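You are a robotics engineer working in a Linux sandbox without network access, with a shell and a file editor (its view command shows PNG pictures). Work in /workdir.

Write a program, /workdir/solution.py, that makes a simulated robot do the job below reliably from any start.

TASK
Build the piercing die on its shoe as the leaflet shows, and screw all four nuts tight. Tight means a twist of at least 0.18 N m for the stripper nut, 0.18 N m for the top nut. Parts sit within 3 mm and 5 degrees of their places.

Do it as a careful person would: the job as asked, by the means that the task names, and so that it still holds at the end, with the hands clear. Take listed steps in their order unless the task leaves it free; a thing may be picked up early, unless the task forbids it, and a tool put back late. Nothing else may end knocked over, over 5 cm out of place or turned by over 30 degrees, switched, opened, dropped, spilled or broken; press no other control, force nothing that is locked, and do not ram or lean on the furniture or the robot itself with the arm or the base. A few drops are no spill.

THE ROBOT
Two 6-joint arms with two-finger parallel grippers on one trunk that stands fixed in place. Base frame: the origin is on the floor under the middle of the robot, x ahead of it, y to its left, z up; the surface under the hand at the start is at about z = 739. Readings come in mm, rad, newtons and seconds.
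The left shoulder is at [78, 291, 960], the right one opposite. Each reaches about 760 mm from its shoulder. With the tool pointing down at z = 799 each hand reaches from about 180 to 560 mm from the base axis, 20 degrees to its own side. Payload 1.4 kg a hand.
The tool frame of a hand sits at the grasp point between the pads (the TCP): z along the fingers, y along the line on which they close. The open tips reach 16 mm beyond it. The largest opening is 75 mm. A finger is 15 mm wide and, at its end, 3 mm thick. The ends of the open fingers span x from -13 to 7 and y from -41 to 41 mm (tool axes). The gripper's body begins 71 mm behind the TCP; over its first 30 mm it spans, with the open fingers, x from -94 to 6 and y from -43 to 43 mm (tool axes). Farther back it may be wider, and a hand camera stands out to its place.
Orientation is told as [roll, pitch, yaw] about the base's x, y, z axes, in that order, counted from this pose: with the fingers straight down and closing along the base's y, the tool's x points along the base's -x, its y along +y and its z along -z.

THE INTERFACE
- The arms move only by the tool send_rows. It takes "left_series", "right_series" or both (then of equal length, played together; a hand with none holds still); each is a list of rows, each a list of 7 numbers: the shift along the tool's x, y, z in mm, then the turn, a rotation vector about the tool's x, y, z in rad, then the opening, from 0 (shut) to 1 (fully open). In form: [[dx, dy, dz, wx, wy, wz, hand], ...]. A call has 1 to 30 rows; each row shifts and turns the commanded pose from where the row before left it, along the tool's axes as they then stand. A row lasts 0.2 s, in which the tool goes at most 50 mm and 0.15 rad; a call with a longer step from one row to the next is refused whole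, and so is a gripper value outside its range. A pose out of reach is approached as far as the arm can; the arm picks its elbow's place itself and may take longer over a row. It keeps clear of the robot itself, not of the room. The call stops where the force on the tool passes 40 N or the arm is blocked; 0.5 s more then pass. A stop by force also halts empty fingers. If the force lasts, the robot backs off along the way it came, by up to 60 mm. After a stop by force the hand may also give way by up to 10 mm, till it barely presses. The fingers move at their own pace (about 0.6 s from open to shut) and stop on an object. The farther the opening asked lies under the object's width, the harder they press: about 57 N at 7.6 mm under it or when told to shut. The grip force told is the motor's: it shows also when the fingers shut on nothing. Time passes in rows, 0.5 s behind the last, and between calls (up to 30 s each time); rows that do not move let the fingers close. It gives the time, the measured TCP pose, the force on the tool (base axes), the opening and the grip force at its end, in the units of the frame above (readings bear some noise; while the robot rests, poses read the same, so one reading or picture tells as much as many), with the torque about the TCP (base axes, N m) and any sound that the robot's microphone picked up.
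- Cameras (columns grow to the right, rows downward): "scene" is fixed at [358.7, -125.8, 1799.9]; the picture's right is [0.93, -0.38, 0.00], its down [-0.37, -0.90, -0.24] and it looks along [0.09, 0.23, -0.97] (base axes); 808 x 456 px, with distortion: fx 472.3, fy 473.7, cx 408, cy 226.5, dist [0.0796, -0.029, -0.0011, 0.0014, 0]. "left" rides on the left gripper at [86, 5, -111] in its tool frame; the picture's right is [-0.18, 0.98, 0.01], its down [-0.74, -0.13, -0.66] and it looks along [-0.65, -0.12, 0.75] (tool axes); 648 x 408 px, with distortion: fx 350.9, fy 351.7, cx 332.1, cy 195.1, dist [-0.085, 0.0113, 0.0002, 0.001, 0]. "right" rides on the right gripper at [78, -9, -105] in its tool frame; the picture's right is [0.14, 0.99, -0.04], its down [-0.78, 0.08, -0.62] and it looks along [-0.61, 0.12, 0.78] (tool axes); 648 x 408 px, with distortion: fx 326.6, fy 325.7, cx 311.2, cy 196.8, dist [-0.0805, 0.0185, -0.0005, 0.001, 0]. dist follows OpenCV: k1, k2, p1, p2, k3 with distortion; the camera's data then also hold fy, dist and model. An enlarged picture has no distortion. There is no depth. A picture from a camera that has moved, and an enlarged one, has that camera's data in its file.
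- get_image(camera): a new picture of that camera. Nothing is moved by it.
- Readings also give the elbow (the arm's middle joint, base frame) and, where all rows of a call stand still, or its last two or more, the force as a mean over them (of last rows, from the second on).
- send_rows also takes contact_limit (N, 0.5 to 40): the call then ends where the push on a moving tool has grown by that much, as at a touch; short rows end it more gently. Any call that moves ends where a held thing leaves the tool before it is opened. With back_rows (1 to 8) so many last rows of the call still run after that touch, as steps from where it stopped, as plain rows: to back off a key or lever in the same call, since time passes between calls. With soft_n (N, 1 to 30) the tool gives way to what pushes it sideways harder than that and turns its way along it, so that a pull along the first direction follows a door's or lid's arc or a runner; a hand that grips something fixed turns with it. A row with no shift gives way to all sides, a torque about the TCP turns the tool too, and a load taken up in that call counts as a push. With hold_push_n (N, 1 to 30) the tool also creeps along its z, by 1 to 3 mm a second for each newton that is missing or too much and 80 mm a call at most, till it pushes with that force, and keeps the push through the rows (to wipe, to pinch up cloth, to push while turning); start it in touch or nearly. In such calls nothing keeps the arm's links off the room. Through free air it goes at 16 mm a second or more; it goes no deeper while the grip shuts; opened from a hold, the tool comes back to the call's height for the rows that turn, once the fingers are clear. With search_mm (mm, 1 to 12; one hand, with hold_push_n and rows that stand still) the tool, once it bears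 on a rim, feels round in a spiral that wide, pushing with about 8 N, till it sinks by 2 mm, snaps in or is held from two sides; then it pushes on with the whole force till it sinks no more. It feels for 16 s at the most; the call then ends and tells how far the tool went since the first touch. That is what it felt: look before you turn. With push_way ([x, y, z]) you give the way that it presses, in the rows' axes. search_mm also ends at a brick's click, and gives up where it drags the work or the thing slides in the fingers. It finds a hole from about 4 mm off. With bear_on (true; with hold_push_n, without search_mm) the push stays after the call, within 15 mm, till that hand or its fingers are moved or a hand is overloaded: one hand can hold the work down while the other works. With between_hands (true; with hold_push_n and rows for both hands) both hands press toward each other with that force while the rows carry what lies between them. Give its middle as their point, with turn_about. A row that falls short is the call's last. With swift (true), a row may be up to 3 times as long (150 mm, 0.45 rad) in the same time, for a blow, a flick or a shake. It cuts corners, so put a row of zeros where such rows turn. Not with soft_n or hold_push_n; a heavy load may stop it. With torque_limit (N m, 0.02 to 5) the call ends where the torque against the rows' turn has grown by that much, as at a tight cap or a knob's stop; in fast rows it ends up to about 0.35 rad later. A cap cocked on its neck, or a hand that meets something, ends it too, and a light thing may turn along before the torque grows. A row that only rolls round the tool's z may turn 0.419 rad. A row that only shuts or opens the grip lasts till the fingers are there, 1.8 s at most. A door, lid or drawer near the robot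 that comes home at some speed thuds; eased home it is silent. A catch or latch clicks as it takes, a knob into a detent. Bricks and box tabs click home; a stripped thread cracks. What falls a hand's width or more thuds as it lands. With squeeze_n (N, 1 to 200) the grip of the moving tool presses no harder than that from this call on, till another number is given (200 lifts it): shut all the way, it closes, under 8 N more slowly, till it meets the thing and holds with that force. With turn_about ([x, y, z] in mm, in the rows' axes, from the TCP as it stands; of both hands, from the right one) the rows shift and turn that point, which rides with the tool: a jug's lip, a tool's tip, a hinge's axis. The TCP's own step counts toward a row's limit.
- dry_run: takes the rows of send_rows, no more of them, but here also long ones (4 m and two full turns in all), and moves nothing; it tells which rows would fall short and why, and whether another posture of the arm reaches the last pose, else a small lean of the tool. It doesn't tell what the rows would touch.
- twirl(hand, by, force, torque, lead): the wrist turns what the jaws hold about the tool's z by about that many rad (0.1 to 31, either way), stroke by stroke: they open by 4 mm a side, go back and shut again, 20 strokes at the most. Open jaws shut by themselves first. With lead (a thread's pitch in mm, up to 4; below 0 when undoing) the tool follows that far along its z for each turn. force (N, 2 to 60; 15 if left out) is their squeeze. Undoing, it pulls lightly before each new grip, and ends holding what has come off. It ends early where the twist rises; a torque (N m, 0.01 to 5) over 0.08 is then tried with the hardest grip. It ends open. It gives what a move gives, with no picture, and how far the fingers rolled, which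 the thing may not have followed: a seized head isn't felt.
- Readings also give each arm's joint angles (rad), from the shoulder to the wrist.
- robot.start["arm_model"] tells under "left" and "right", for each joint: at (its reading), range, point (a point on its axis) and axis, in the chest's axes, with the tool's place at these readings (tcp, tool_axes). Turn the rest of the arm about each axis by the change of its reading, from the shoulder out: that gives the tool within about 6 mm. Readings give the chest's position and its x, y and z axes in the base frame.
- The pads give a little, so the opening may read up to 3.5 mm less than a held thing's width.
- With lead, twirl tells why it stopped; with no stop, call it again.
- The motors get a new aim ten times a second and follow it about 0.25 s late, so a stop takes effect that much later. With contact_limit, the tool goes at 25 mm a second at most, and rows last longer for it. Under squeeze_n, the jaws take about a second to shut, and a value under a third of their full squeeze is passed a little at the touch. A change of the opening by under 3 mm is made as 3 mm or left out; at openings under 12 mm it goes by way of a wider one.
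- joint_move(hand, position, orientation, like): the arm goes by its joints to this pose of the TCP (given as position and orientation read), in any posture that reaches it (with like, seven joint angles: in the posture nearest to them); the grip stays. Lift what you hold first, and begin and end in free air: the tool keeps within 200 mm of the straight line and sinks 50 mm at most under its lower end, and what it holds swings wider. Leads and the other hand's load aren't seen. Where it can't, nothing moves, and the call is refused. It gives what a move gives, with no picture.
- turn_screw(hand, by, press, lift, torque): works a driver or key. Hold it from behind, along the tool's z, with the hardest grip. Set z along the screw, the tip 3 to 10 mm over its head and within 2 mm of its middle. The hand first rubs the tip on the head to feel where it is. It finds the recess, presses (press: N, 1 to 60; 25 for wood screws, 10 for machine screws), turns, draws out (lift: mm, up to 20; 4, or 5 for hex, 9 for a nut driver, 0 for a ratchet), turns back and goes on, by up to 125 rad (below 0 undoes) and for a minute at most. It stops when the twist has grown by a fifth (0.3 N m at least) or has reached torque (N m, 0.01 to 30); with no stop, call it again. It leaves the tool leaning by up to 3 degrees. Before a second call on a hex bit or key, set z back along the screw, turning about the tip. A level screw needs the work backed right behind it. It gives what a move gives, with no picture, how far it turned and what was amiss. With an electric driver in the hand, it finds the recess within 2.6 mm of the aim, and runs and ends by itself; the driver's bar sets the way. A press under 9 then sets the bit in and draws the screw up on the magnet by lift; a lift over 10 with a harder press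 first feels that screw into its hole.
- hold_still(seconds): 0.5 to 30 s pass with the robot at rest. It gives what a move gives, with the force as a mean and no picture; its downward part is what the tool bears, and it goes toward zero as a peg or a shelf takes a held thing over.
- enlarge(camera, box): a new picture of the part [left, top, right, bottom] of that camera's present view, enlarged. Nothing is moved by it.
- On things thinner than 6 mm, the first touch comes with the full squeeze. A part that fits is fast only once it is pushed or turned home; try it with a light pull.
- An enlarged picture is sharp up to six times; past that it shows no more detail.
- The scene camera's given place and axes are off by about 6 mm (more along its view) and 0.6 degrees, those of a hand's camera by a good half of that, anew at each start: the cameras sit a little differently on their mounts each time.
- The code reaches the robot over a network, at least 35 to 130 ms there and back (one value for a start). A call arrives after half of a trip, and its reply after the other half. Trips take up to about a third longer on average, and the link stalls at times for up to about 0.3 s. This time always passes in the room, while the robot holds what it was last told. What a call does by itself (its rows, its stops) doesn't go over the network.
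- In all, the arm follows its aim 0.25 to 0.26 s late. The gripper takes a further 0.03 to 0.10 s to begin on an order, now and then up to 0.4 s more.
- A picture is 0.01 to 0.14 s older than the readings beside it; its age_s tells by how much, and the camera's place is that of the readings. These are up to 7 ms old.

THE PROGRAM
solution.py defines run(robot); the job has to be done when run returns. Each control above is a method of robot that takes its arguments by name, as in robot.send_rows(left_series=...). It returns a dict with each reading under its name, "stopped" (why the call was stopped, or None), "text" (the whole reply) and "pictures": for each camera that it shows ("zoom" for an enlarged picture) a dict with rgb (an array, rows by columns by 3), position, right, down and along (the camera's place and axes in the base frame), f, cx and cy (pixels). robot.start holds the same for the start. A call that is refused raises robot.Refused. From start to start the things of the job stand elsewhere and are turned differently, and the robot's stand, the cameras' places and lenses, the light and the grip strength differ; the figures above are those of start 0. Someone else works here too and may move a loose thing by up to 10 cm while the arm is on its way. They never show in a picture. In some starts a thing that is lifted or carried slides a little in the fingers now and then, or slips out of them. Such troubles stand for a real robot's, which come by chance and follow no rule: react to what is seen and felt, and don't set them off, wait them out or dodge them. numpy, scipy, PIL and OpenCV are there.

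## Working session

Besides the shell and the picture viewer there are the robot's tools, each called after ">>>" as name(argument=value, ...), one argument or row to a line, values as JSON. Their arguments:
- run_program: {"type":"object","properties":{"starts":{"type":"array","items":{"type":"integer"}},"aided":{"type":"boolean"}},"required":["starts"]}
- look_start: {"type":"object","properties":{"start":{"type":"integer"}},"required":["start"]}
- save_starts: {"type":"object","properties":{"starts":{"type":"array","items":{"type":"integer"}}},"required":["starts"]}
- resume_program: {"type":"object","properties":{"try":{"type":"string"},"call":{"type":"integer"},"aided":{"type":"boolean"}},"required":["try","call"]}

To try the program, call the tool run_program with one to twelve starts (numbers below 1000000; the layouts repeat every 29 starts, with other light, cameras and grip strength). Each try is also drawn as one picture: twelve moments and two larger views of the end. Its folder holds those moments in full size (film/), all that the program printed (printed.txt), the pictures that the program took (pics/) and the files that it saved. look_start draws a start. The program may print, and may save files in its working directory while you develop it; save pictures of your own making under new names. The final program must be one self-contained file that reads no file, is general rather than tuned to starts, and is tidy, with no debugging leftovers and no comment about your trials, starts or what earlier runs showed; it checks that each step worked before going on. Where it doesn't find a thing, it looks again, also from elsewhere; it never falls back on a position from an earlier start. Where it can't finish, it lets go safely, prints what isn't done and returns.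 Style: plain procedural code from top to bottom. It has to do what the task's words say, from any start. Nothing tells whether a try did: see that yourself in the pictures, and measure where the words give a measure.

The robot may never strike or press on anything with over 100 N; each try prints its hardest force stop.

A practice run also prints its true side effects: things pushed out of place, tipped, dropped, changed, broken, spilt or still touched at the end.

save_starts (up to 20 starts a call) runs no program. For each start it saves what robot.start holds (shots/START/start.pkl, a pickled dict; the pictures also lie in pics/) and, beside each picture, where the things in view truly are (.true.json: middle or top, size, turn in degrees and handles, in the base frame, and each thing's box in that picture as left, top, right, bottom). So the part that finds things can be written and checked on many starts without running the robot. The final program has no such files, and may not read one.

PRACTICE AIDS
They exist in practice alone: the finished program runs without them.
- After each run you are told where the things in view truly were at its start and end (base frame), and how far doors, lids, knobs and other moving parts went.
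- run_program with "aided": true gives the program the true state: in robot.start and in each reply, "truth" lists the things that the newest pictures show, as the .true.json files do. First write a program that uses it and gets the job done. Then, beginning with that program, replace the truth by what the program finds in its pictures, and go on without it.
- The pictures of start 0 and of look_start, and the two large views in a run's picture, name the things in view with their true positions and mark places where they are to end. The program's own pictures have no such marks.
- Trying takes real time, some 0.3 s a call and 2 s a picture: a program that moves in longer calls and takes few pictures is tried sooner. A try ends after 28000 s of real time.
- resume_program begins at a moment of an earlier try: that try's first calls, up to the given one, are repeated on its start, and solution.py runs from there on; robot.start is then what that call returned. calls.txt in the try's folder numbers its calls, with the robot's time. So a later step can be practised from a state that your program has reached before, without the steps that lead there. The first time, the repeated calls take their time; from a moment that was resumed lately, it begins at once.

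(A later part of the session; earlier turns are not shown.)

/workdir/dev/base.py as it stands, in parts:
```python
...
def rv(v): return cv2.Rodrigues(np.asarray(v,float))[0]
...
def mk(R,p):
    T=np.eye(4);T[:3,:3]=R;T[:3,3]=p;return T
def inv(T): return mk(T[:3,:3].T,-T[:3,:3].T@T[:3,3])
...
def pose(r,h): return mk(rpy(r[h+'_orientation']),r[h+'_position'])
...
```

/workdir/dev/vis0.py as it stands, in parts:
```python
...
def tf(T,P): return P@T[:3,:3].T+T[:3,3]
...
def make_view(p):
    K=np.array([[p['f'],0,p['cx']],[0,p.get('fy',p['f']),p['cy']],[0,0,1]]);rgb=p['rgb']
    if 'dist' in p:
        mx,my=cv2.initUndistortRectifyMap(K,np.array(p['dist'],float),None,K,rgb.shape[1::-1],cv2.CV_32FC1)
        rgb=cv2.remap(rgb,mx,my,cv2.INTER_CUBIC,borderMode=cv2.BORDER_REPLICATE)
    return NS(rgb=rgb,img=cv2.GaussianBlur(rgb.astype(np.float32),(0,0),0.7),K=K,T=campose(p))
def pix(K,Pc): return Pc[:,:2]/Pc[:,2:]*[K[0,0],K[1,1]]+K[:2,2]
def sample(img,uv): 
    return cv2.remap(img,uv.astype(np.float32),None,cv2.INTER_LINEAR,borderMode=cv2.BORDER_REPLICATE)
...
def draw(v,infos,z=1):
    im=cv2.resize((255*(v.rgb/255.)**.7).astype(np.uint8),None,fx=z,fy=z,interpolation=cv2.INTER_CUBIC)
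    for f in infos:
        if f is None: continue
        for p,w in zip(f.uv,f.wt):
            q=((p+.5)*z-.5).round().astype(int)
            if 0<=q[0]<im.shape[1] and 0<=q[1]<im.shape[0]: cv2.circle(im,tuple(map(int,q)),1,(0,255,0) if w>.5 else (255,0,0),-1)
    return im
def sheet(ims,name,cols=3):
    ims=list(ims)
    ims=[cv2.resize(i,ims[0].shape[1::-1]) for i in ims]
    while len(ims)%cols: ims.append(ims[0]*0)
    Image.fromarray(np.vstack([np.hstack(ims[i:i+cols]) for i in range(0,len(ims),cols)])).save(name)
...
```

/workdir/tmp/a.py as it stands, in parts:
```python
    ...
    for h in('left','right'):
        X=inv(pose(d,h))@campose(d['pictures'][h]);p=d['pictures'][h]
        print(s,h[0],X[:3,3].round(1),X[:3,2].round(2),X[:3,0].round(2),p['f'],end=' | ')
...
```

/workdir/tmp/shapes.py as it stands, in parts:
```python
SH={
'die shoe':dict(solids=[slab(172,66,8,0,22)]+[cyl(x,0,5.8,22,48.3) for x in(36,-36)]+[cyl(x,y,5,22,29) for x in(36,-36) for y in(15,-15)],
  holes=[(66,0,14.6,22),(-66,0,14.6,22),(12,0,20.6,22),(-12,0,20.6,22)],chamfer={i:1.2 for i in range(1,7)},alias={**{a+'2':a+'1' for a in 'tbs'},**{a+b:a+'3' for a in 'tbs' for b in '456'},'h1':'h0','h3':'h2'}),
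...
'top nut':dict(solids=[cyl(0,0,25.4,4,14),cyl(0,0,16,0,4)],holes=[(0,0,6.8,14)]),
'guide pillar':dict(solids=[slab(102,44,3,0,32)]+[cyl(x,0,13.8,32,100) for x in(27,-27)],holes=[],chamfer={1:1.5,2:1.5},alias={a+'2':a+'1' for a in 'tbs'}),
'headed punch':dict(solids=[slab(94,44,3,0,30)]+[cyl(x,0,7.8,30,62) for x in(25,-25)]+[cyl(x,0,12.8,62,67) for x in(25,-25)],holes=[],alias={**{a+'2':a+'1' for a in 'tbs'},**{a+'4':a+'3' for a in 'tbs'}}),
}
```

```bash
cd /workdir && cat tmp/cal1.py && time python3 tmp/cal2.py tmp/cal1.pkl 1 | grep -v "+gain" | cut -c1-220
```

```text
exec(open('/workdir/dev/vis0.py').read())
out={}
def small(v,z):
    w=NS(**vars(v));w.rgb=cv2.resize(v.rgb,None,fx=1/z,fy=1/z,interpolation=cv2.INTER_AREA);w.img=cv2.GaussianBlur(w.rgb.astype(np.float32),(0,0),.7)
    w.K=v.K.copy();w.K[:2,2]+=.5;w.K[:2]/=z;w.K[:2,2]-=.5;return w
for s in (4,7,11):
    d=pickle.load(open(f'runs/009_start{s}/d.pkl','rb'))
    sh=d['start']['truth'][0];k=sh['size'][0]/172
    S=mk(rz(np.radians(sh['yaw'])),sh['centre'][:2]+[sh['foot_top_z'][0]])
    ims=[];out[s]=dict(S=S,k=k,model=d['start']['arm_model'],obs=[])
    for j,l in enumerate(d['log']):
        if l['i']!=0: continue
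        h=l['h'];v=make_view(l['pic']);X=inv(pose(l['r'],h))@v.T;op=l['r'][h+'_opening']
        T=coarse(small(v,2),SHOE,inv(v.T)@S,k,X,op)
        T,f=fit(v,SHOE,T,k,X=X,opening=op,reach=(16,10,5,3))
        if f is None: continue
        out[s]['obs'].append(dict(h=h,T=T,X=X,r=l['r'],C=l['C'],score=f.score,n=len(f.uv),A=f.A,j=j,**({'back':l['back']} if 'back' in l else {})))
        ims.append(draw(v,[f]))
    sheet(ims[1:50:9],f'tmp/c{s}.png')
    if s!=4:
      last=None
      for name in dict(d['fine']):
        P=np.array([r['left_position'] for n,r in d['fine'] if n==name]);
        if last is None:last=P[0]
        print(name,*[''.join('%5.1f'%a for a in (P-last)[:,i])+' |' for i in range(3)]);last=P[-1]
pickle.dump(out,open('tmp/cal1.pkl','wb'))
4 l 32 off [0.79 0.88 0.75 0.21 0.31 0.15] [-0.4 -0.3  0.9  1.4  1.7 -1. ] [-0.6 -1.6  3.7] [-0.3 -0.2  0. ] []
4 l 32 +grav [0.74 0.88 0.7  0.25 0.28 0.15] [-0.3  1.3 -3.1  1.8  1.8 -0.9] [-0.6 -1.4  3.7] [-0.2 -0.2  0. ] [ 0.   -0.05  0.47  0.33 -0.67  0.19]
     [30, 0, 0, 0] [-0.13 -1.51  1.08 -0.44 -0.11 -0.17] [  12. -114.  223. -112.   17.  117.]
     [-30, 0, 0, 0] [-0.19  1.08 -0.29 -0.22  0.13  0.07] [  13. -127.  232. -127.   19.  136.]
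     [0, 30, 0, 0] [-0.68  0.01 -0.26 -0.3   0.06 -0.03] [  15. -126.  231. -126.   19.  120.]
     [0, -30, 0, 0] [ 0.72 -0.41  1.19 -0.43 -0.13 -0.02] [  16. -115.  227. -115.   19.  139.]
     [0, 0, 30, 0] [ 0.68  0.09  1.3  -0.44 -0.09  0.07] [  14. -117.  223. -109.   18.  137.]
     [0, 0, -20, 0] [ 0.05  0.48  1.1  -0.31  0.01 -0.02] [  13. -128.  249. -130.   18.  134.]
     [0, 0, 0, 0.3] [-1.51 -0.71 -0.1  -0.23  0.18 -0.27] [  13. -125.  224. -117.   19.  136.]
     [0, 0, 0, -0.3] [ 0.53  0.53  0.16 -0.28 -0.04  0.07] [  16. -117.  221. -117.   20.  122.]
4 l 32 +grav+dq [0.66 0.86 0.57 0.23 0.31 0.15] [-0.3  1.2 -3.2  1.9  1.8 -0.8] [-0.8 -1.3  4.3] [-0.1 -0.2  0. ] [-0.   -0.06  0.51  0.17 -0.6   0.14  0.19  0.07  0.11  0.15  0.3   0.05]
4 r 30 off [0.73 0.72 0.68 0.19 0.15 0.17] [ 1.5 -0.5  0.9 -4.4  1.6 -1.1] [ 4.6 -0.9  2.2] [-0.3  0.3 -0. ] []
4 r 30 +grav [0.72 0.71 0.57 0.22 0.22 0.18] [ 1.5 -2.7  2.1 -4.3  1.5 -1.3] [ 4.6 -0.8  1.2] [-0.4  0.3 -0. ] [ 0.    0.11 -0.01 -0.2   0.19  0.56]
     [30, 0, 0, 0] [ 1.03 -0.43  0.95  0.07  0.13 -0.15] [-123. -203.  600. -587. -164.  334.]
     [-30, 0, 0, 0] [-0.88  0.97 -0.57 -0.04  0.37  0.1 ] [-124. -214.  600. -599. -157.  354.]
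     [0, 30, 0, 0] [ 0.87  0.07  0.83  0.24  0.09 -0.05] [-126. -205.  600. -588. -158.  351.]
     [0, -30, 0, 0] [-1.    1.02 -0.57 -0.11  0.37  0.12] [-123. -214.  600. -594. -158.  335.]
     [0, 0, 30, 0] [-1.32  1.59 -0.52 -0.03  0.36  0.16] [-128. -215.  600. -581. -159.  335.]
     [0, 0, -20, 0] [ 1.19 -0.28  1.12  0.18  0.16 -0.13] [-127. -205.  600. -594. -159.  337.]
     [0, 0, 0, 0.3] [ 0.14  0.08 -0.45  0.07  0.32 -0.13] [-125. -211.  600. -598. -157.  332.]
     [0, 0, 0, -0.3] [ 0.79 -0.63 -0.42 -0.01  0.29 -0.14] [-121. -215.  600. -595. -158.  357.]
4 r 30 +grav+dq [0.71 0.71 0.45 0.21 0.24 0.17] [ 1.6 -2.8  0.3 -4.   1.7 -0.7] [ 4.6 -1.1  1.8] [-0.4  0.3 -0. ] [-0.    0.13  0.26 -0.36  0.27  0.46  0.02  0.08  0.05  0.04 -0.01 -0.01]
7 l 32 off [1.21 0.87 0.79 0.32 0.22 0.17] [-1.4  0.4  0.5  3.5  0.8 -0. ] [ 1.3  1.5 -2.8] [ 0.1 -0.  -0. ] []
7 l 32 +grav [0.94 0.93 0.74 0.28 0.22 0.18] [-1.2  2.2 -2.8  4.7  0.9 -0.1] [ 1.3  1.7 -1.9] [ 0.2 -0.1 -0. ] [ 0.   -0.07  0.14  0.94 -1.02  0.27]
     [30, 0, 0, 0] [-0.62 -1.25  0.82  0.16 -0.36 -0.09] [  2.   9. -10.   8.   2.  -8.]
     [-30, 0, 0, 0] [-1.18  1.27 -0.77  0.23 -0.05  0.08] [ 5. -8.  1. -3.  2. 13.]
     [0, 30, 0, 0] [-0.85  0.79 -0.66  0.37 -0.02  0.01] [  1.  -2. -11.   2.   2. -12.]
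     [0, -30, 0, 0] [ 0.34  0.53  0.64 -0.02 -0.36  0.06] [ 4.  6. -9. 10.  2. 13.]
     [0, 0, 30, 0] [ 0.64  0.57  0.22  0.05 -0.34  0.04] [ 2.  7. -8.  6.  2. 10.]
     [0, 0, -20, 0] [-0.33  1.21  0.84  0.32 -0.16  0.01] [ 1.  6. -4. -2.  2.  8.]
     [0, 0, 0, 0.3] [-1.32 -0.77  0.24  0.26 -0.11 -0.3 ] [-1.  6. -9.  4.  2.  9.]
     [0, 0, 0, -0.3] [ 0.57  0.8   0.4   0.09 -0.22  0.12] [  1.   7. -10.   8.   1. -12.]
7 l 32 +grav+dq [0.85 0.83 0.55 0.28 0.19 0.16] [-1.3  2.1 -3.1  4.6  0.9 -0.3] [ 1.3  1.6 -1.8] [ 0.2 -0.  -0. ] [-0.   -0.06  0.23  0.92 -0.72  0.2   1.01  0.58 -0.11 -0.04 -0.14  0.1 ]
7 r 30 off [1.13 0.8  0.77 0.2  0.18 0.17] [-0.8  0.2  0.   3.1  0.8 -1.3] [ 0.   0.3 -4.7] [ 0.1  0.5 -0. ] []
7 r 30 +grav [0.92 0.78 0.76 0.27 0.13 0.17] [-0.9  1.8 -3.3  3.6  0.8 -1.1] [ 0.4  0.3 -3.3] [ 0.2  0.5 -0. ] [ 0.   -0.02  0.2   0.75 -0.69  0.4 ]
     [30, 0, 0, 0] [-0.53  0.87  0.68  0.35 -0.08  0.  ] [  24. -319.  600. -315.   23.  -42.]
     [-30, 0, 0, 0] [-0.99 -0.27 -1.01  0.15  0.18 -0.05] [  25. -327.  600. -324.   22.  -21.]
     [0, 30, 0, 0] [-0.31  0.59  0.55  0.44 -0.02 -0.06] [  28. -320.  600. -313.   21.  -19.]
     [0, -30, 0, 0] [-0.78 -0.63 -0.81  0.09  0.19 -0.1 ] [  27. -328.  600. -323.   23.  -39.]
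     [0, 0, 30, 0] [ 0.18 -0.07  0.6   0.32 -0.02 -0.19] [  26. -319.  600. -315.   22.  -38.]
     [0, 0, -20, 0] [ 0.21 -0.5   0.59  0.28  0.   -0.19] [  26. -320.  600. -325.   23.  -38.]
     [0, 0, 0, 0.3] [ 0.19 -0.75 -0.14  0.29  0.07 -0.23] [  26. -324.  600. -320.   22.  -40.]
     [0, 0, 0, -0.3] [-1.98  0.43 -0.9   0.14  0.18  0.2 ] [  26. -329.  600. -322.   22.  -21.]
7 r 30 +grav+dq [0.84 0.69 0.73 0.29 0.1  0.16] [-0.9  1.6  1.1  3.1  0.7 -1.6] [ 0.4  0.8 -3.1] [ 0.2  0.5 -0. ] [-0.   -0.05 -0.36  0.39 -0.63  0.13 -0.08  0.03  0.02  0.06  0.14  0.25]
11 l 32 off [0.74 0.79 0.71 0.25 0.26 0.16] [ 1.4 -0.   0.  -3.4  1.8  0.7] [-2.1 -3.   2.5] [ 0.1 -0.4  0. ] []
11 l 32 +grav [0.7  0.82 0.7  0.26 0.24 0.16] [ 1.5 -2.4 -0.1 -3.2  1.8  1. ] [-2.3 -2.8  1.7] [ 0.  -0.4  0. ] [0.   0.14 0.17 0.06 0.19 0.29]
     [30, 0, 0, 0] [-0.49 -1.6   0.46 -0.34  0.13 -0.17] [ -0.  11. -13.  17.  11.  -6.]
     [-30, 0, 0, 0] [ 0.11  0.34 -0.47 -0.22  0.37 -0.02] [ 2. -3. -1. -2. 10. 12.]
     [0, 30, 0, 0] [-0.98 -0.77 -0.61 -0.31  0.3  -0.18] [-0. -4.  0. -1. 10. -6.]
     [0, -30, 0, 0] [ 0.64 -0.1   0.48 -0.41  0.14 -0.03] [2. 4. 2. 3. 9. 8.]
     [0, 0, 30, 0] [ 0.63  0.2  -0.27 -0.2   0.25  0.03] [ 2. -7.  0.  6. 11.  8.]
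     [0, 0, -20, 0] [ 0.7   0.24  0.38 -0.26  0.18  0.04] [ 2.  3.  3. -8. 11.  8.]
     [0, 0, 0, 0.3] [-0.79 -1.67  0.3  -0.32  0.18 -0.31] [-1. -4. 11. -5.  7. 10.]
     [0, 0, 0, -0.3] [ 0.41  0.64 -0.11 -0.27  0.27  0.06] [  1.  -4.   4.  -4.   7. -11.]
11 l 32 +grav+dq [0.55 0.61 0.58 0.22 0.23 0.15] [ 1.6 -2.9  1.2 -3.1  1.9  1.1] [-2.3 -2.6  2.6] [ 0.1 -0.4  0. ] [ 0.    0.17 -0.05  0.23  0.2   0.41  2.11  0.5   0.24  0.15  0.36  0.01]
11 r 30 off [0.71 0.8  0.69 0.23 0.21 0.14] [-0.5  0.   1.2 -1.  -1.2 -2.7] [-2.3 -4.7  1.3] [ 0.3  0.1 -0. ] []
11 r 30 +grav [0.71 0.74 0.6  0.21 0.18 0.14] [-0.5 -0.5  0.5 -0.4 -1.2 -2.7] [-2.1 -4.8  3.3] [ 0.4  0.1 -0. ] [0.   0.04 0.   0.64 0.05 0.16]
     [30, 0, 0, 0] [-0.47  1.71  0.6   0.33  0.12  0.2 ] [ 1.  5.  6. -1.  9. -4.]
     [-30, 0, 0, 0] [-0.69 -0.31 -0.55  0.11  0.29  0.12] [  0. -15.  26. -21.   9.  12.]
     [0, 30, 0, 0] [0.93 0.05 0.76 0.22 0.21 0.02] [ 2.  4.  5.  2.  9. 12.]
     [0, -30, 0, 0] [-1.22  0.4  -0.48  0.13  0.28  0.15] [  1. -11.  18. -18.   9.  -4.]
     [0, 0, 30, 0] [-0.35  1.57  0.56  0.32  0.11  0.15] [ 1. -4. 20. -7.  9. -3.]
     [0, 0, -20, 0] [-0.63  0.37  0.81  0.21  0.15  0.15] [ -0.  -5.  25. -20.   9.  -5.]
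     [0, 0, 0, 0.3] [-0.05 -0.84  0.02  0.16  0.33 -0.04] [ 0. -0.  1. -6.  7. -6.]
     [0, 0, 0, -0.3] [-1.68  1.07 -0.55  0.17  0.36  0.34] [ -2.   5. -12.   2.   7.  11.]
11 r 30 +grav+dq [0.62 0.69 0.48 0.17 0.19 0.14] [-0.5 -0.8  0.2 -0.  -1.3 -2.6] [-2.3 -4.7  3.8] [ 0.4  0.1 -0. ] [ 0.    0.06  0.02  0.61 -0.06  0.1   0.89  0.38  0.29  0.27  0.42  0.27]
real	0m23.609s
user	0m23.781s
sys	0m0.032s
```

```bash
cd /workdir && python3 - <<'E'
exec(open('/workdir/dev/vis0.py').read())
ims=[]
for s,js in ((4,(0,2,4)),(7,(5,7,9))):
    d=pickle.load(open(f'runs/009_start{s}/d.pkl','rb'))
    L=[l for l in d['log'] if l['i']==-1]
    for j in js:
        l=L[j];print(l['h'],l['r'][l['h']+'_opening']);ims.append(draw(make_view(l['pic']),[]))
sheet(ims,'tmp/a.png')
E
```

```text
left 75.0
left 23.1
left 0.0
right 75.0
right 23.0
right 0.0
```

View /workdir/tmp/a.png

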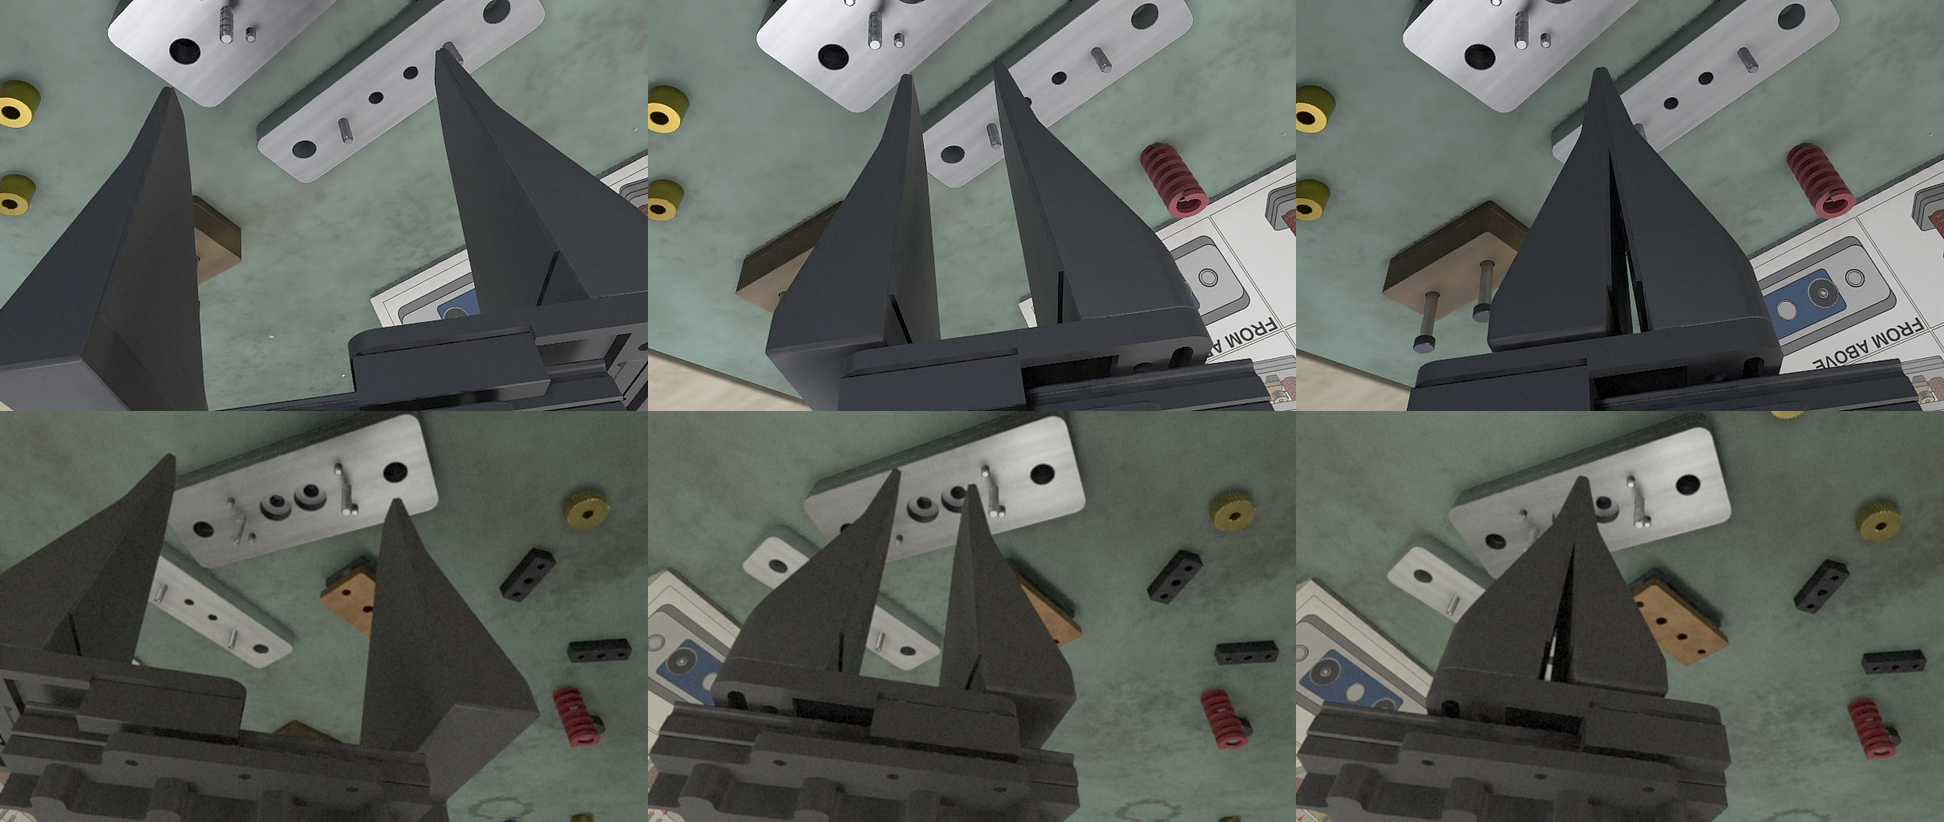

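```bash
cd /workdir && cat > tmp/fing2.py <<'E'
exec(open('/workdir/dev/vis0.py').read())
ims=[]
for s,j,o,w in ((4,0,[-0.6,-1.5,3.7],[-.25,-.2,0]),(4,5,[4.6,-.9,1.8],[-.35,.3,0]),(11,0,[-2.2,-2.8,2.2],[.1,-.4,0])):
    d=pickle.load(open(f'runs/009_start{s}/d.pkl','rb'))
    l=[l for l in d['log'] if l['i']==-1][j];v=make_view(l['pic'])
    X=mk(rv(np.radians(w)),o)@inv(pose(l['r'],l['h']))@v.T
    for pl in (-37.5,37.5,None):
        S=7
        if pl is None:
            a,b=np.meshgrid(np.r_[np.arange(-65,-25,1/S),np.arange(25,65,1/S)],np.arange(25,-45,-1/S));P=np.c_[0*a.ravel()+6,a.ravel(),b.ravel()]
        else:
            a,b=np.meshgrid(np.arange(-65,15,1/S),np.arange(25,-45,-1/S));P=np.c_[a.ravel(),0*a.ravel()+pl,b.ravel()]
        im=sample(v.rgb,pix(v.K,tf(inv(X),P)).reshape(*a.shape,2));im=(255*(im/255.)**.55).astype(np.uint8)
        g=(abs((a+2.5)%5-2.5)<.15)&(abs((b+2.5)%5-2.5)<.15);im[g]=(255,255,0)
        g=(abs((a+10)%20-10)<.3)&(abs((b+10)%20-10)<.3);im[g]=(255,0,0)
        ims.append(im)
sheet(ims,'tmp/a.png')
E
python3 tmp/fing2.py
```

```text
(no output)
```

View /workdir/tmp/a.png

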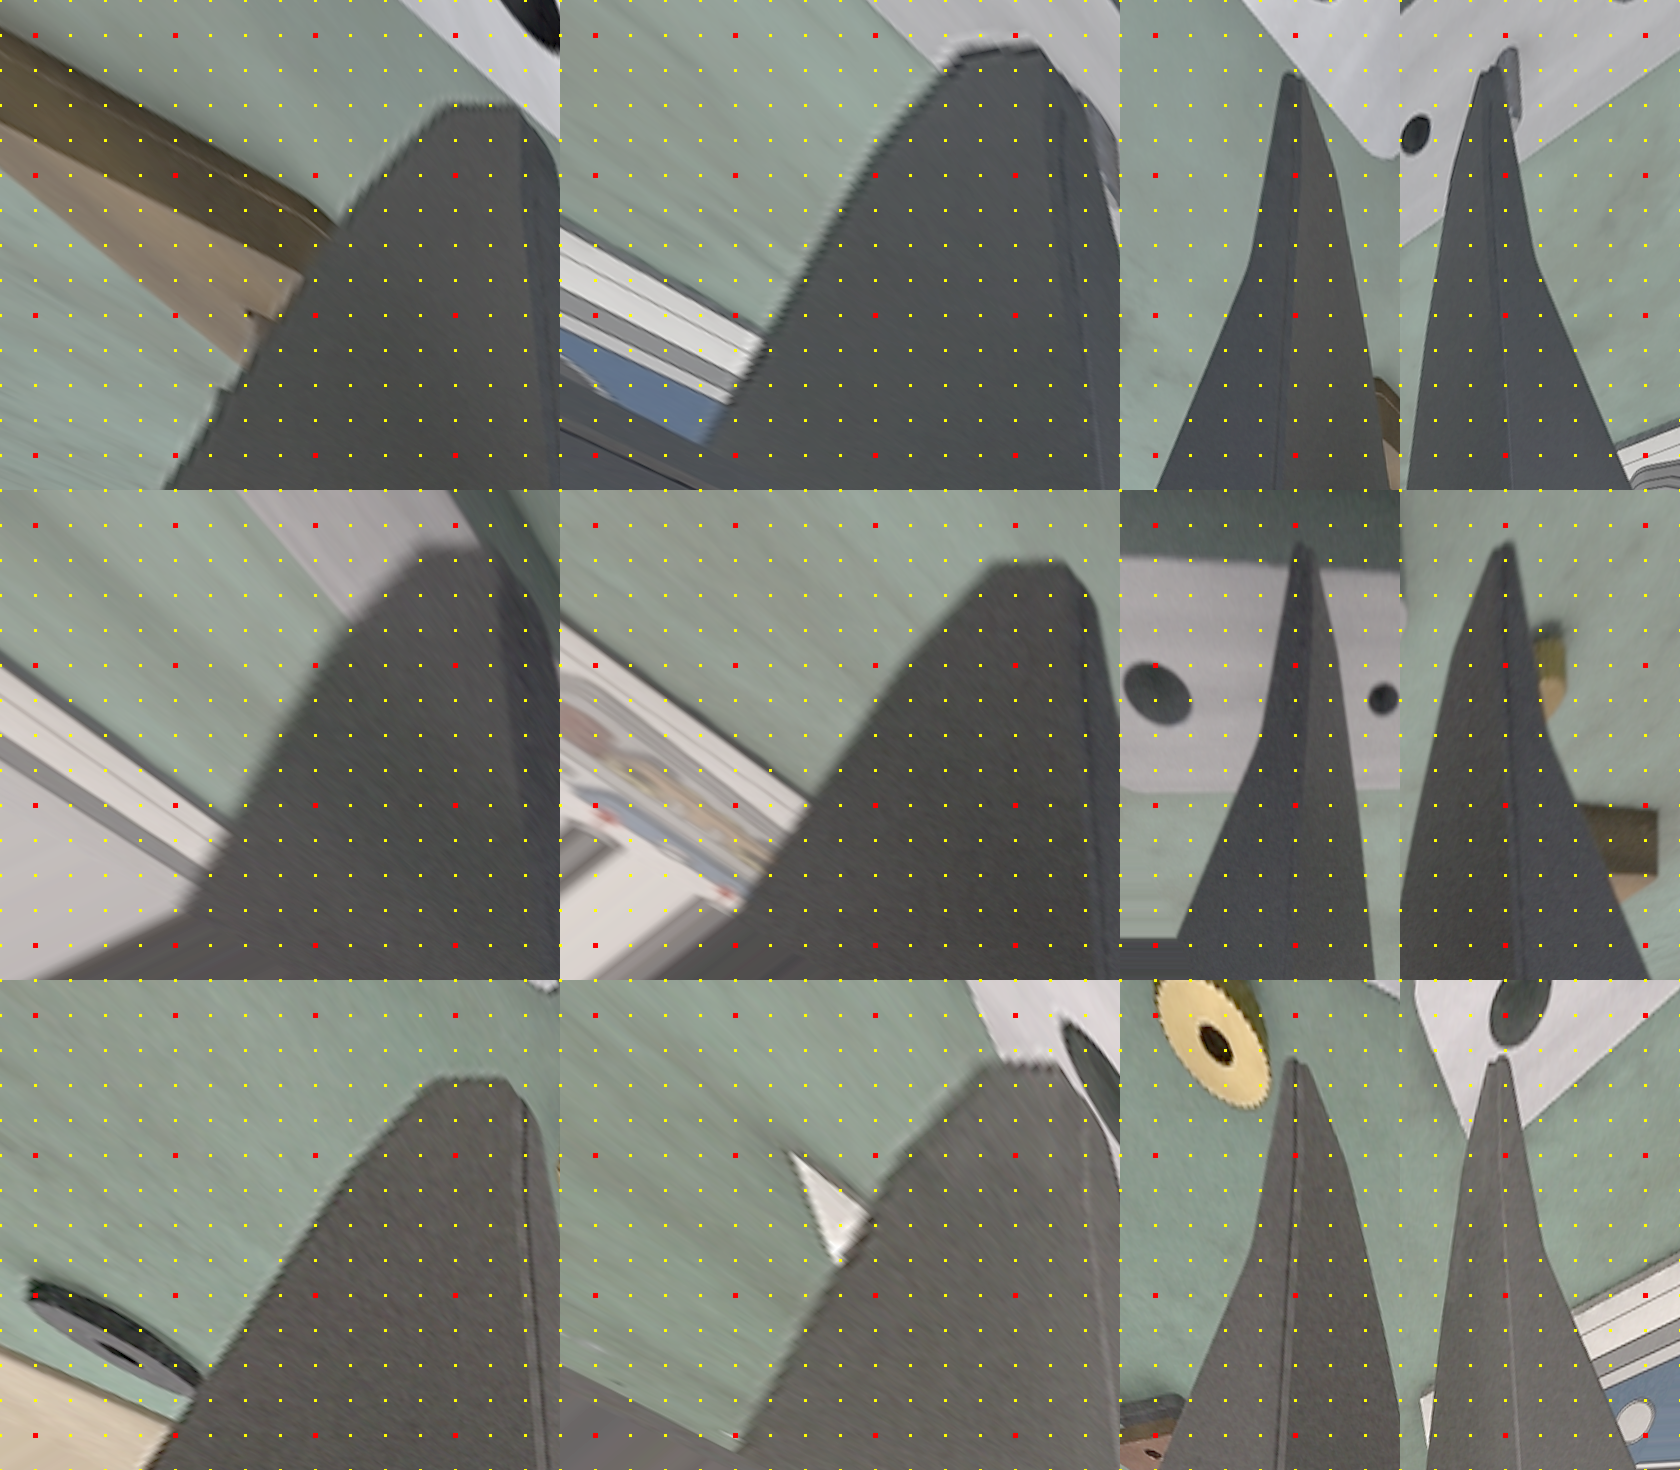

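```bash
mkdir -p /workdir/src && cd /workdir && cat > src/10_base.py <<'E'
"""Builds the piercing die on its shoe and screws its four nuts tight.

Lengths are in mm and angles in rad. A pose is a 4 x 4 matrix; the pose of a
part has its origin in the middle of the part's foot, with z up.
"""
from types import SimpleNamespace as Record

import cv2
import numpy as np

HANDS = ('left', 'right')
UP = np.array([0., 0., 1.])

world = Record()
arms = {}


class Unfinished(Exception):
    """A step that could not be done."""


# ---------------------------------------------------------------- geometry

def rotation(vector):
    return cv2.Rodrigues(np.asarray(vector, float))[0]


def rotation_vector(pose):
    return cv2.Rodrigues(np.ascontiguousarray(pose[:3, :3]))[0].ravel()


def frame(place=(0, 0, 0), axes=np.eye(3)):
    pose = np.eye(4)
    pose[:3, :3], pose[:3, 3] = axes, place
    return pose


def upright(place, yaw=0.):
    return frame(place, rotation(yaw * UP))


def inverse(pose):
    return frame(-pose[:3, :3].T @ pose[:3, 3], pose[:3, :3].T)


def carry(pose, points):
    return np.asarray(points, float) @ pose[:3, :3].T + pose[:3, 3]


def shifted(pose, shift):
    return frame(shift) @ pose


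def turned(pose, vector, about=None):
    """The pose turned by a rotation vector about a point (its own origin if none is given)."""
    about = pose[:3, 3] if about is None else np.asarray(about, float)
    return frame(about, rotation(vector)) @ frame(-about) @ pose


def difference(start, end):
    """Shift and rotation vector from one pose to another, in the base's axes."""
    return np.r_[end[:3, 3] - start[:3, 3], rotation_vector(end[:3, :3] @ start[:3, :3].T)]


def stepped(pose, step):
    return shifted(turned(pose, step[3:]), step[:3])


def yaw_of(pose):
    return np.arctan2(pose[1, 0], pose[0, 0])


def lean_of(pose):
    return np.arccos(np.clip(pose[2, 2], -1, 1))


def wrapped(angle, period=2 * np.pi):
    return (angle + period / 2) % period - period / 2


def length(vectors):
    return np.linalg.norm(vectors, axis=-1)


def unit(vectors):
    return vectors / (length(vectors)[..., None] + 1e-12)


def tool_axes(yaw, tilt):
    """Fingers down, camera behind them as seen along yaw, then tilted to point forward."""
    return rotation(yaw * UP) @ rotation([0, np.pi - tilt, 0])

E
cat > src/20_parts.py <<'E'

# ------------------------------------------------------------------- parts
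# Shapes at nominal size; the true size is measured as one factor, world.scale.
# A solid is an upright prism with rounded corners:
# (x, y, half length, half width, corner radius, foot, top, chamfer at the top).
# A hole is (x, y, diameter, height of its rim).
# A grip is (x, y, height of the finger tips, width, closing direction or None for any).

def rod(x, y, diameter, foot, top, chamfer=0.):
    return (x, y, diameter / 2, diameter / 2, diameter / 2, foot, top, chamfer)


def slab(long, wide, radius, foot, top):
    return (0, 0, long / 2, wide / 2, radius, foot, top, 0.)


def hole_pair(x, diameter, height):
    return [(x, 0, diameter, height), (-x, 0, diameter, height)]


def shape(solids, holes=(), grips=()):
    circular = all(s[0] == s[1] == 0 and s[2] == s[3] == s[4] for s in solids)
    return Record(solids=np.array(solids, float), holes=list(holes), grips=list(grips), circular=circular,
                  top=max(s[6] for s in solids), radius=max(np.hypot(s[2] - s[4], s[3] - s[4]) + s[4] for s in solids))


ACROSS, ALONG = 0., np.pi / 2
SHAPES = {
    'shoe': shape([slab(172, 66, 8, 0, 22)] + [rod(x, 0, 5.9, 22, 48.3, 1.1) for x in (36, -36)]
                  + [rod(x, y, 5, 22, 29, 1.1) for x in (36, -36) for y in (15, -15)],
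                  hole_pair(66, 14.6, 22) + hole_pair(12, 20.6, 22)),
    'die button': shape([rod(0, 0, 19.8, 0, 16)], [(0, 0, 8.6, 16)], [(0, 0, 8, 19.8, None)]),
    'strip guide': shape([slab(16, 44, 1.5, 0, 11)], [(0, 0, 6.8, 11), (0, 15, 5.8, 11), (0, -15, 5.8, 11)],
                         [(0, 0, 3, 44, ACROSS), (0, 0, 3, 16, ALONG)]),
    'stripper plate': shape([slab(88, 44, 3, 0, 8)], hole_pair(36, 6.8, 8) + hole_pair(12, 8.6, 8),
                            [(0, 0, -2, 44, ACROSS)]),
    'stripper nut': shape([rod(0, 0, 23.4, 4, 14), rod(0, 0, 16, 0, 4)], [(0, 0, 6.8, 14)], [(0, 0, 3.5, 23.6, None)]),
    'guide pillar': shape([rod(0, 0, 13.8, 0, 92, 1.5)], [], [(0, 0, 48, 13.8, None)]),
    'die spring': shape([rod(0, 0, 24.6, 0, 50)], [], [(0, 0, 28, 24.6, None)]),
    'punch plate': shape([slab(172, 50, 8, 0, 16)] + [rod(x, 0, 5.9, 16, 34, 1.1) for x in (36, -36)],
                         hole_pair(66, 14.6, 16) + hole_pair(12, 8.6, 16), [(0, 0, 3, 50, ACROSS)]),
    'headed punch': shape([rod(0, 0, 12.8, 54, 59), rod(0, 0, 7.8, 0, 54)], [], [(0, 0, 47, 12.8, None)]),
    'backing plate': shape([slab(96, 38, 4, 0, 10.5), rod(0, 0, 18, 10.5, 20, 1)], hole_pair(36, 6.8, 10.5),
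                           [(0, 0, 3, 38, ACROSS), (0, 0, 13, 18, None)]),
    'top nut': shape([rod(0, 0, 25.4, 4, 14), rod(0, 0, 16, 0, 4)], [(0, 0, 6.8, 14)], [(0, 0, 3.5, 25.6, None)]),
    'rack': shape([slab(106, 50, 3, 0, 30)]),
}


def new_thing(kind, pose):
    return Record(kind=kind, shape=SHAPES[kind], pose=pose, fitted=False)


def solids_of(thing):
    return thing.shape.solids * world.scale


def top_of(thing):
    return thing.pose[2, 3] + thing.shape.top * world.scale

E
cat > src/30_arm.py <<'E'

# -------------------------------------------------------------------- arms
# Joints: swing, shoulder, elbow (0 when straight), wrist pitch, wrist sway, wrist roll.
# The readings come from the motors; arm.offset is what the true joints have more than they.

SHOULDERS = {'left': np.array([60., 300., 960.]), 'right': np.array([60., -300., 960.])}
SHOULDER_OFFSET, UPPER_ARM, FOREARM, WRIST_LINK, ELBOW_BEND = 20., 264., 252.3, 73.8, .2399
WRIST_IN_TOOL = np.array([-44., 0., -166.4])
LOWEST = np.array([-2.5, -1.5, .25, -1.52, -1.5, -2.04])
HIGHEST = np.array([2.5, 2.0, 2.75, 1.52, 1.5, 2.04])
FULL_OPENING = 75.
TIP = np.array([1., 0., 16.])


def joints_of(hand, poses):
    """Inverse kinematics, also of stacked poses; out of reach the elbow comes out as 0."""
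    x, y, z, place = (poses[..., :3, i] for i in range(4))
    wrist = place + WRIST_IN_TOOL[0] * x + WRIST_IN_TOOL[2] * z - SHOULDERS[hand]
    swing = np.arctan2(wrist[..., 1], wrist[..., 0])
    cos, sin = np.cos(swing), np.sin(swing)
    x_side, y_side, z_side = (axis[..., 1] * cos - axis[..., 0] * sin for axis in (x, y, z))
    pitch = np.arctan2(z[..., 0] * cos + z[..., 1] * sin, z[..., 2]) % (2 * np.pi)
    out = np.hypot(wrist[..., 0], wrist[..., 1]) - SHOULDER_OFFSET - WRIST_LINK * np.sin(pitch)
    high = wrist[..., 2] - WRIST_LINK * np.cos(pitch)
    elbow = np.arccos(np.clip((out ** 2 + high ** 2 - UPPER_ARM ** 2 - FOREARM ** 2) / (2 * UPPER_ARM * FOREARM), -1, 1))
    shoulder = np.arctan2(out, high) - np.arctan2(FOREARM * np.sin(elbow), UPPER_ARM + FOREARM * np.cos(elbow))
    return np.stack([swing, shoulder, elbow, pitch - shoulder - elbow - ELBOW_BEND,
                     np.arcsin(np.clip(z_side, -1, 1)), np.arctan2(-x_side, y_side)], -1)


def kinematics(hand, joints):
    """The tool's pose at these joint angles, and its Jacobian."""
    swing, shoulder, elbow, bend, sway, roll = joints
    ahead, side = np.array([np.cos(swing), np.sin(swing), 0]), np.array([-np.sin(swing), np.cos(swing), 0])
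    points = [SHOULDERS[hand], SHOULDERS[hand] + SHOULDER_OFFSET * ahead]
    for link, angle in ((UPPER_ARM, shoulder), (FOREARM, shoulder + elbow), (WRIST_LINK, shoulder + elbow + ELBOW_BEND + bend)):
        along = np.sin(angle) * ahead + np.cos(angle) * UP
        points.append(points[-1] + link * along)
    across = np.cos(angle) * ahead - np.sin(angle) * UP
    z = np.cos(sway) * along + np.sin(sway) * side
    level = np.cos(sway) * side - np.sin(sway) * along
    axes = np.array([np.cos(roll) * across - np.sin(roll) * level, np.cos(roll) * level + np.sin(roll) * across, z]).T
    pose = frame(points[-1] - axes @ WRIST_IN_TOOL, axes)
    hinges = np.array([UP, side, side, side, -across, -z])
    return pose, np.hstack([np.cross(hinges, pose[:3, 3] - np.array(points + points[-1:])), hinges]).T


def joint_margin(arm, poses):
    """How far the joint nearest to its limit is from it at these true poses."""
    true = joints_of(arm.hand, poses)
    joints = true - arm.offset
    return np.minimum(joints - LOWEST, HIGHEST - joints).min(-1)


def motor_pose(arm, pose):
    return kinematics(arm.hand, joints_of(arm.hand, pose) - arm.offset)[0]


def true_pose(arm, reading):
    return kinematics(arm.hand, joints_of(arm.hand, reading) + arm.offset)[0]


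def take_readings(reply):
    for hand, arm in arms.items():
        roll, pitch, yaw = reply[hand + '_orientation']
        axes = rotation([0, 0, yaw]) @ rotation([0, pitch, 0]) @ rotation([roll, 0, 0]) @ np.diag([-1., 1., -1.])
        arm.reading = frame(reply[hand + '_position'], axes)
        arm.pose = true_pose(arm, arm.reading)
        arm.opening = reply[hand + '_opening']
        arm.force = np.array(reply.get(hand + '_mean force', reply[hand + '_contact_force']))
        arm.torque = np.array(reply[hand + '_ft_torque'])
        if arm.held:
            arm.held.pose = arm.pose @ arm.hold


def play(arm, poses, rest=1, **limits):
    """Sends one row for each of these true poses and then some rows of rest; returns the last reply."""
    rows, aims = [], []
    aim = motor_pose(arm, arm.aim)
    for pose in list(poses) + [poses[-1]] * rest:
        goal = motor_pose(arm, pose)
        step = inverse(aim) @ goal
        rows.append(np.r_[step[:3, 3], rotation_vector(step), arm.grip / FULL_OPENING].round(6).tolist())
        aims.append(pose)
        aim = goal
    for first in range(0, len(rows), 30):
        reply = world.robot.send_rows(**{arm.hand + '_series': rows[first:first + 30]}, **limits)
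        take_readings(reply)
        arm.aim = aims[first:first + 30][-1]
        if reply['stopped'] or any('out of reach' in key for key in reply):
            arm.aim = arm.pose
            break
    return reply


def paced(path, step, turn):
    """Poses along a path of poses, at most a step and a turn apart, with a gentle start and end."""
    moves = np.array([difference(a, b) for a, b in zip(path, path[1:])])
    marks = np.r_[0, np.cumsum(np.maximum(length(moves[:, :3]) / step, length(moves[:, 3:]) / turn) + 1e-9)]
    count = int(np.ceil(marks[-1] + min(marks[-1], 1.5)))
    speeds = np.minimum(1, .4 * np.minimum(np.arange(count) + 1, count - np.arange(count)))
    places = np.interp(np.cumsum(speeds) / speeds.sum() * marks[-1], marks, np.arange(len(path)))
    legs = np.minimum(places.astype(int), len(moves) - 1)
    return [stepped(path[leg], moves[leg] * (place - leg)) for leg, place in zip(legs, places)]


def glide(arm, goal, step=15., rest=1, **limits):
    """Moves the aim in a straight line."""
    return play(arm, paced([arm.aim, goal], step, .13), rest, **limits)


def set_grip(arm, opening):
    arm.grip = float(np.clip(opening, 0, FULL_OPENING))
    return play(arm, [arm.aim], rest=2)


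def within_reach(arm, pose):
    """The pose, pitched forward and drawn in as far as the joints ask for."""
    ahead = unit((pose[:3, 3] - SHOULDERS[arm.hand]) * [1, 1, 0])
    for _ in range(60):
        joints = joints_of(arm.hand, pose) - arm.offset
        if joints[2] > LOWEST[2] and joints[3] < HIGHEST[3]:
            break
        pose = shifted(turned(pose, .015 * np.cross(ahead, UP)), -.5 * ahead)
    return kinematics(arm.hand, np.clip(joints, LOWEST, HIGHEST) + arm.offset)[0]


def travel(arm, goal, step=35.):
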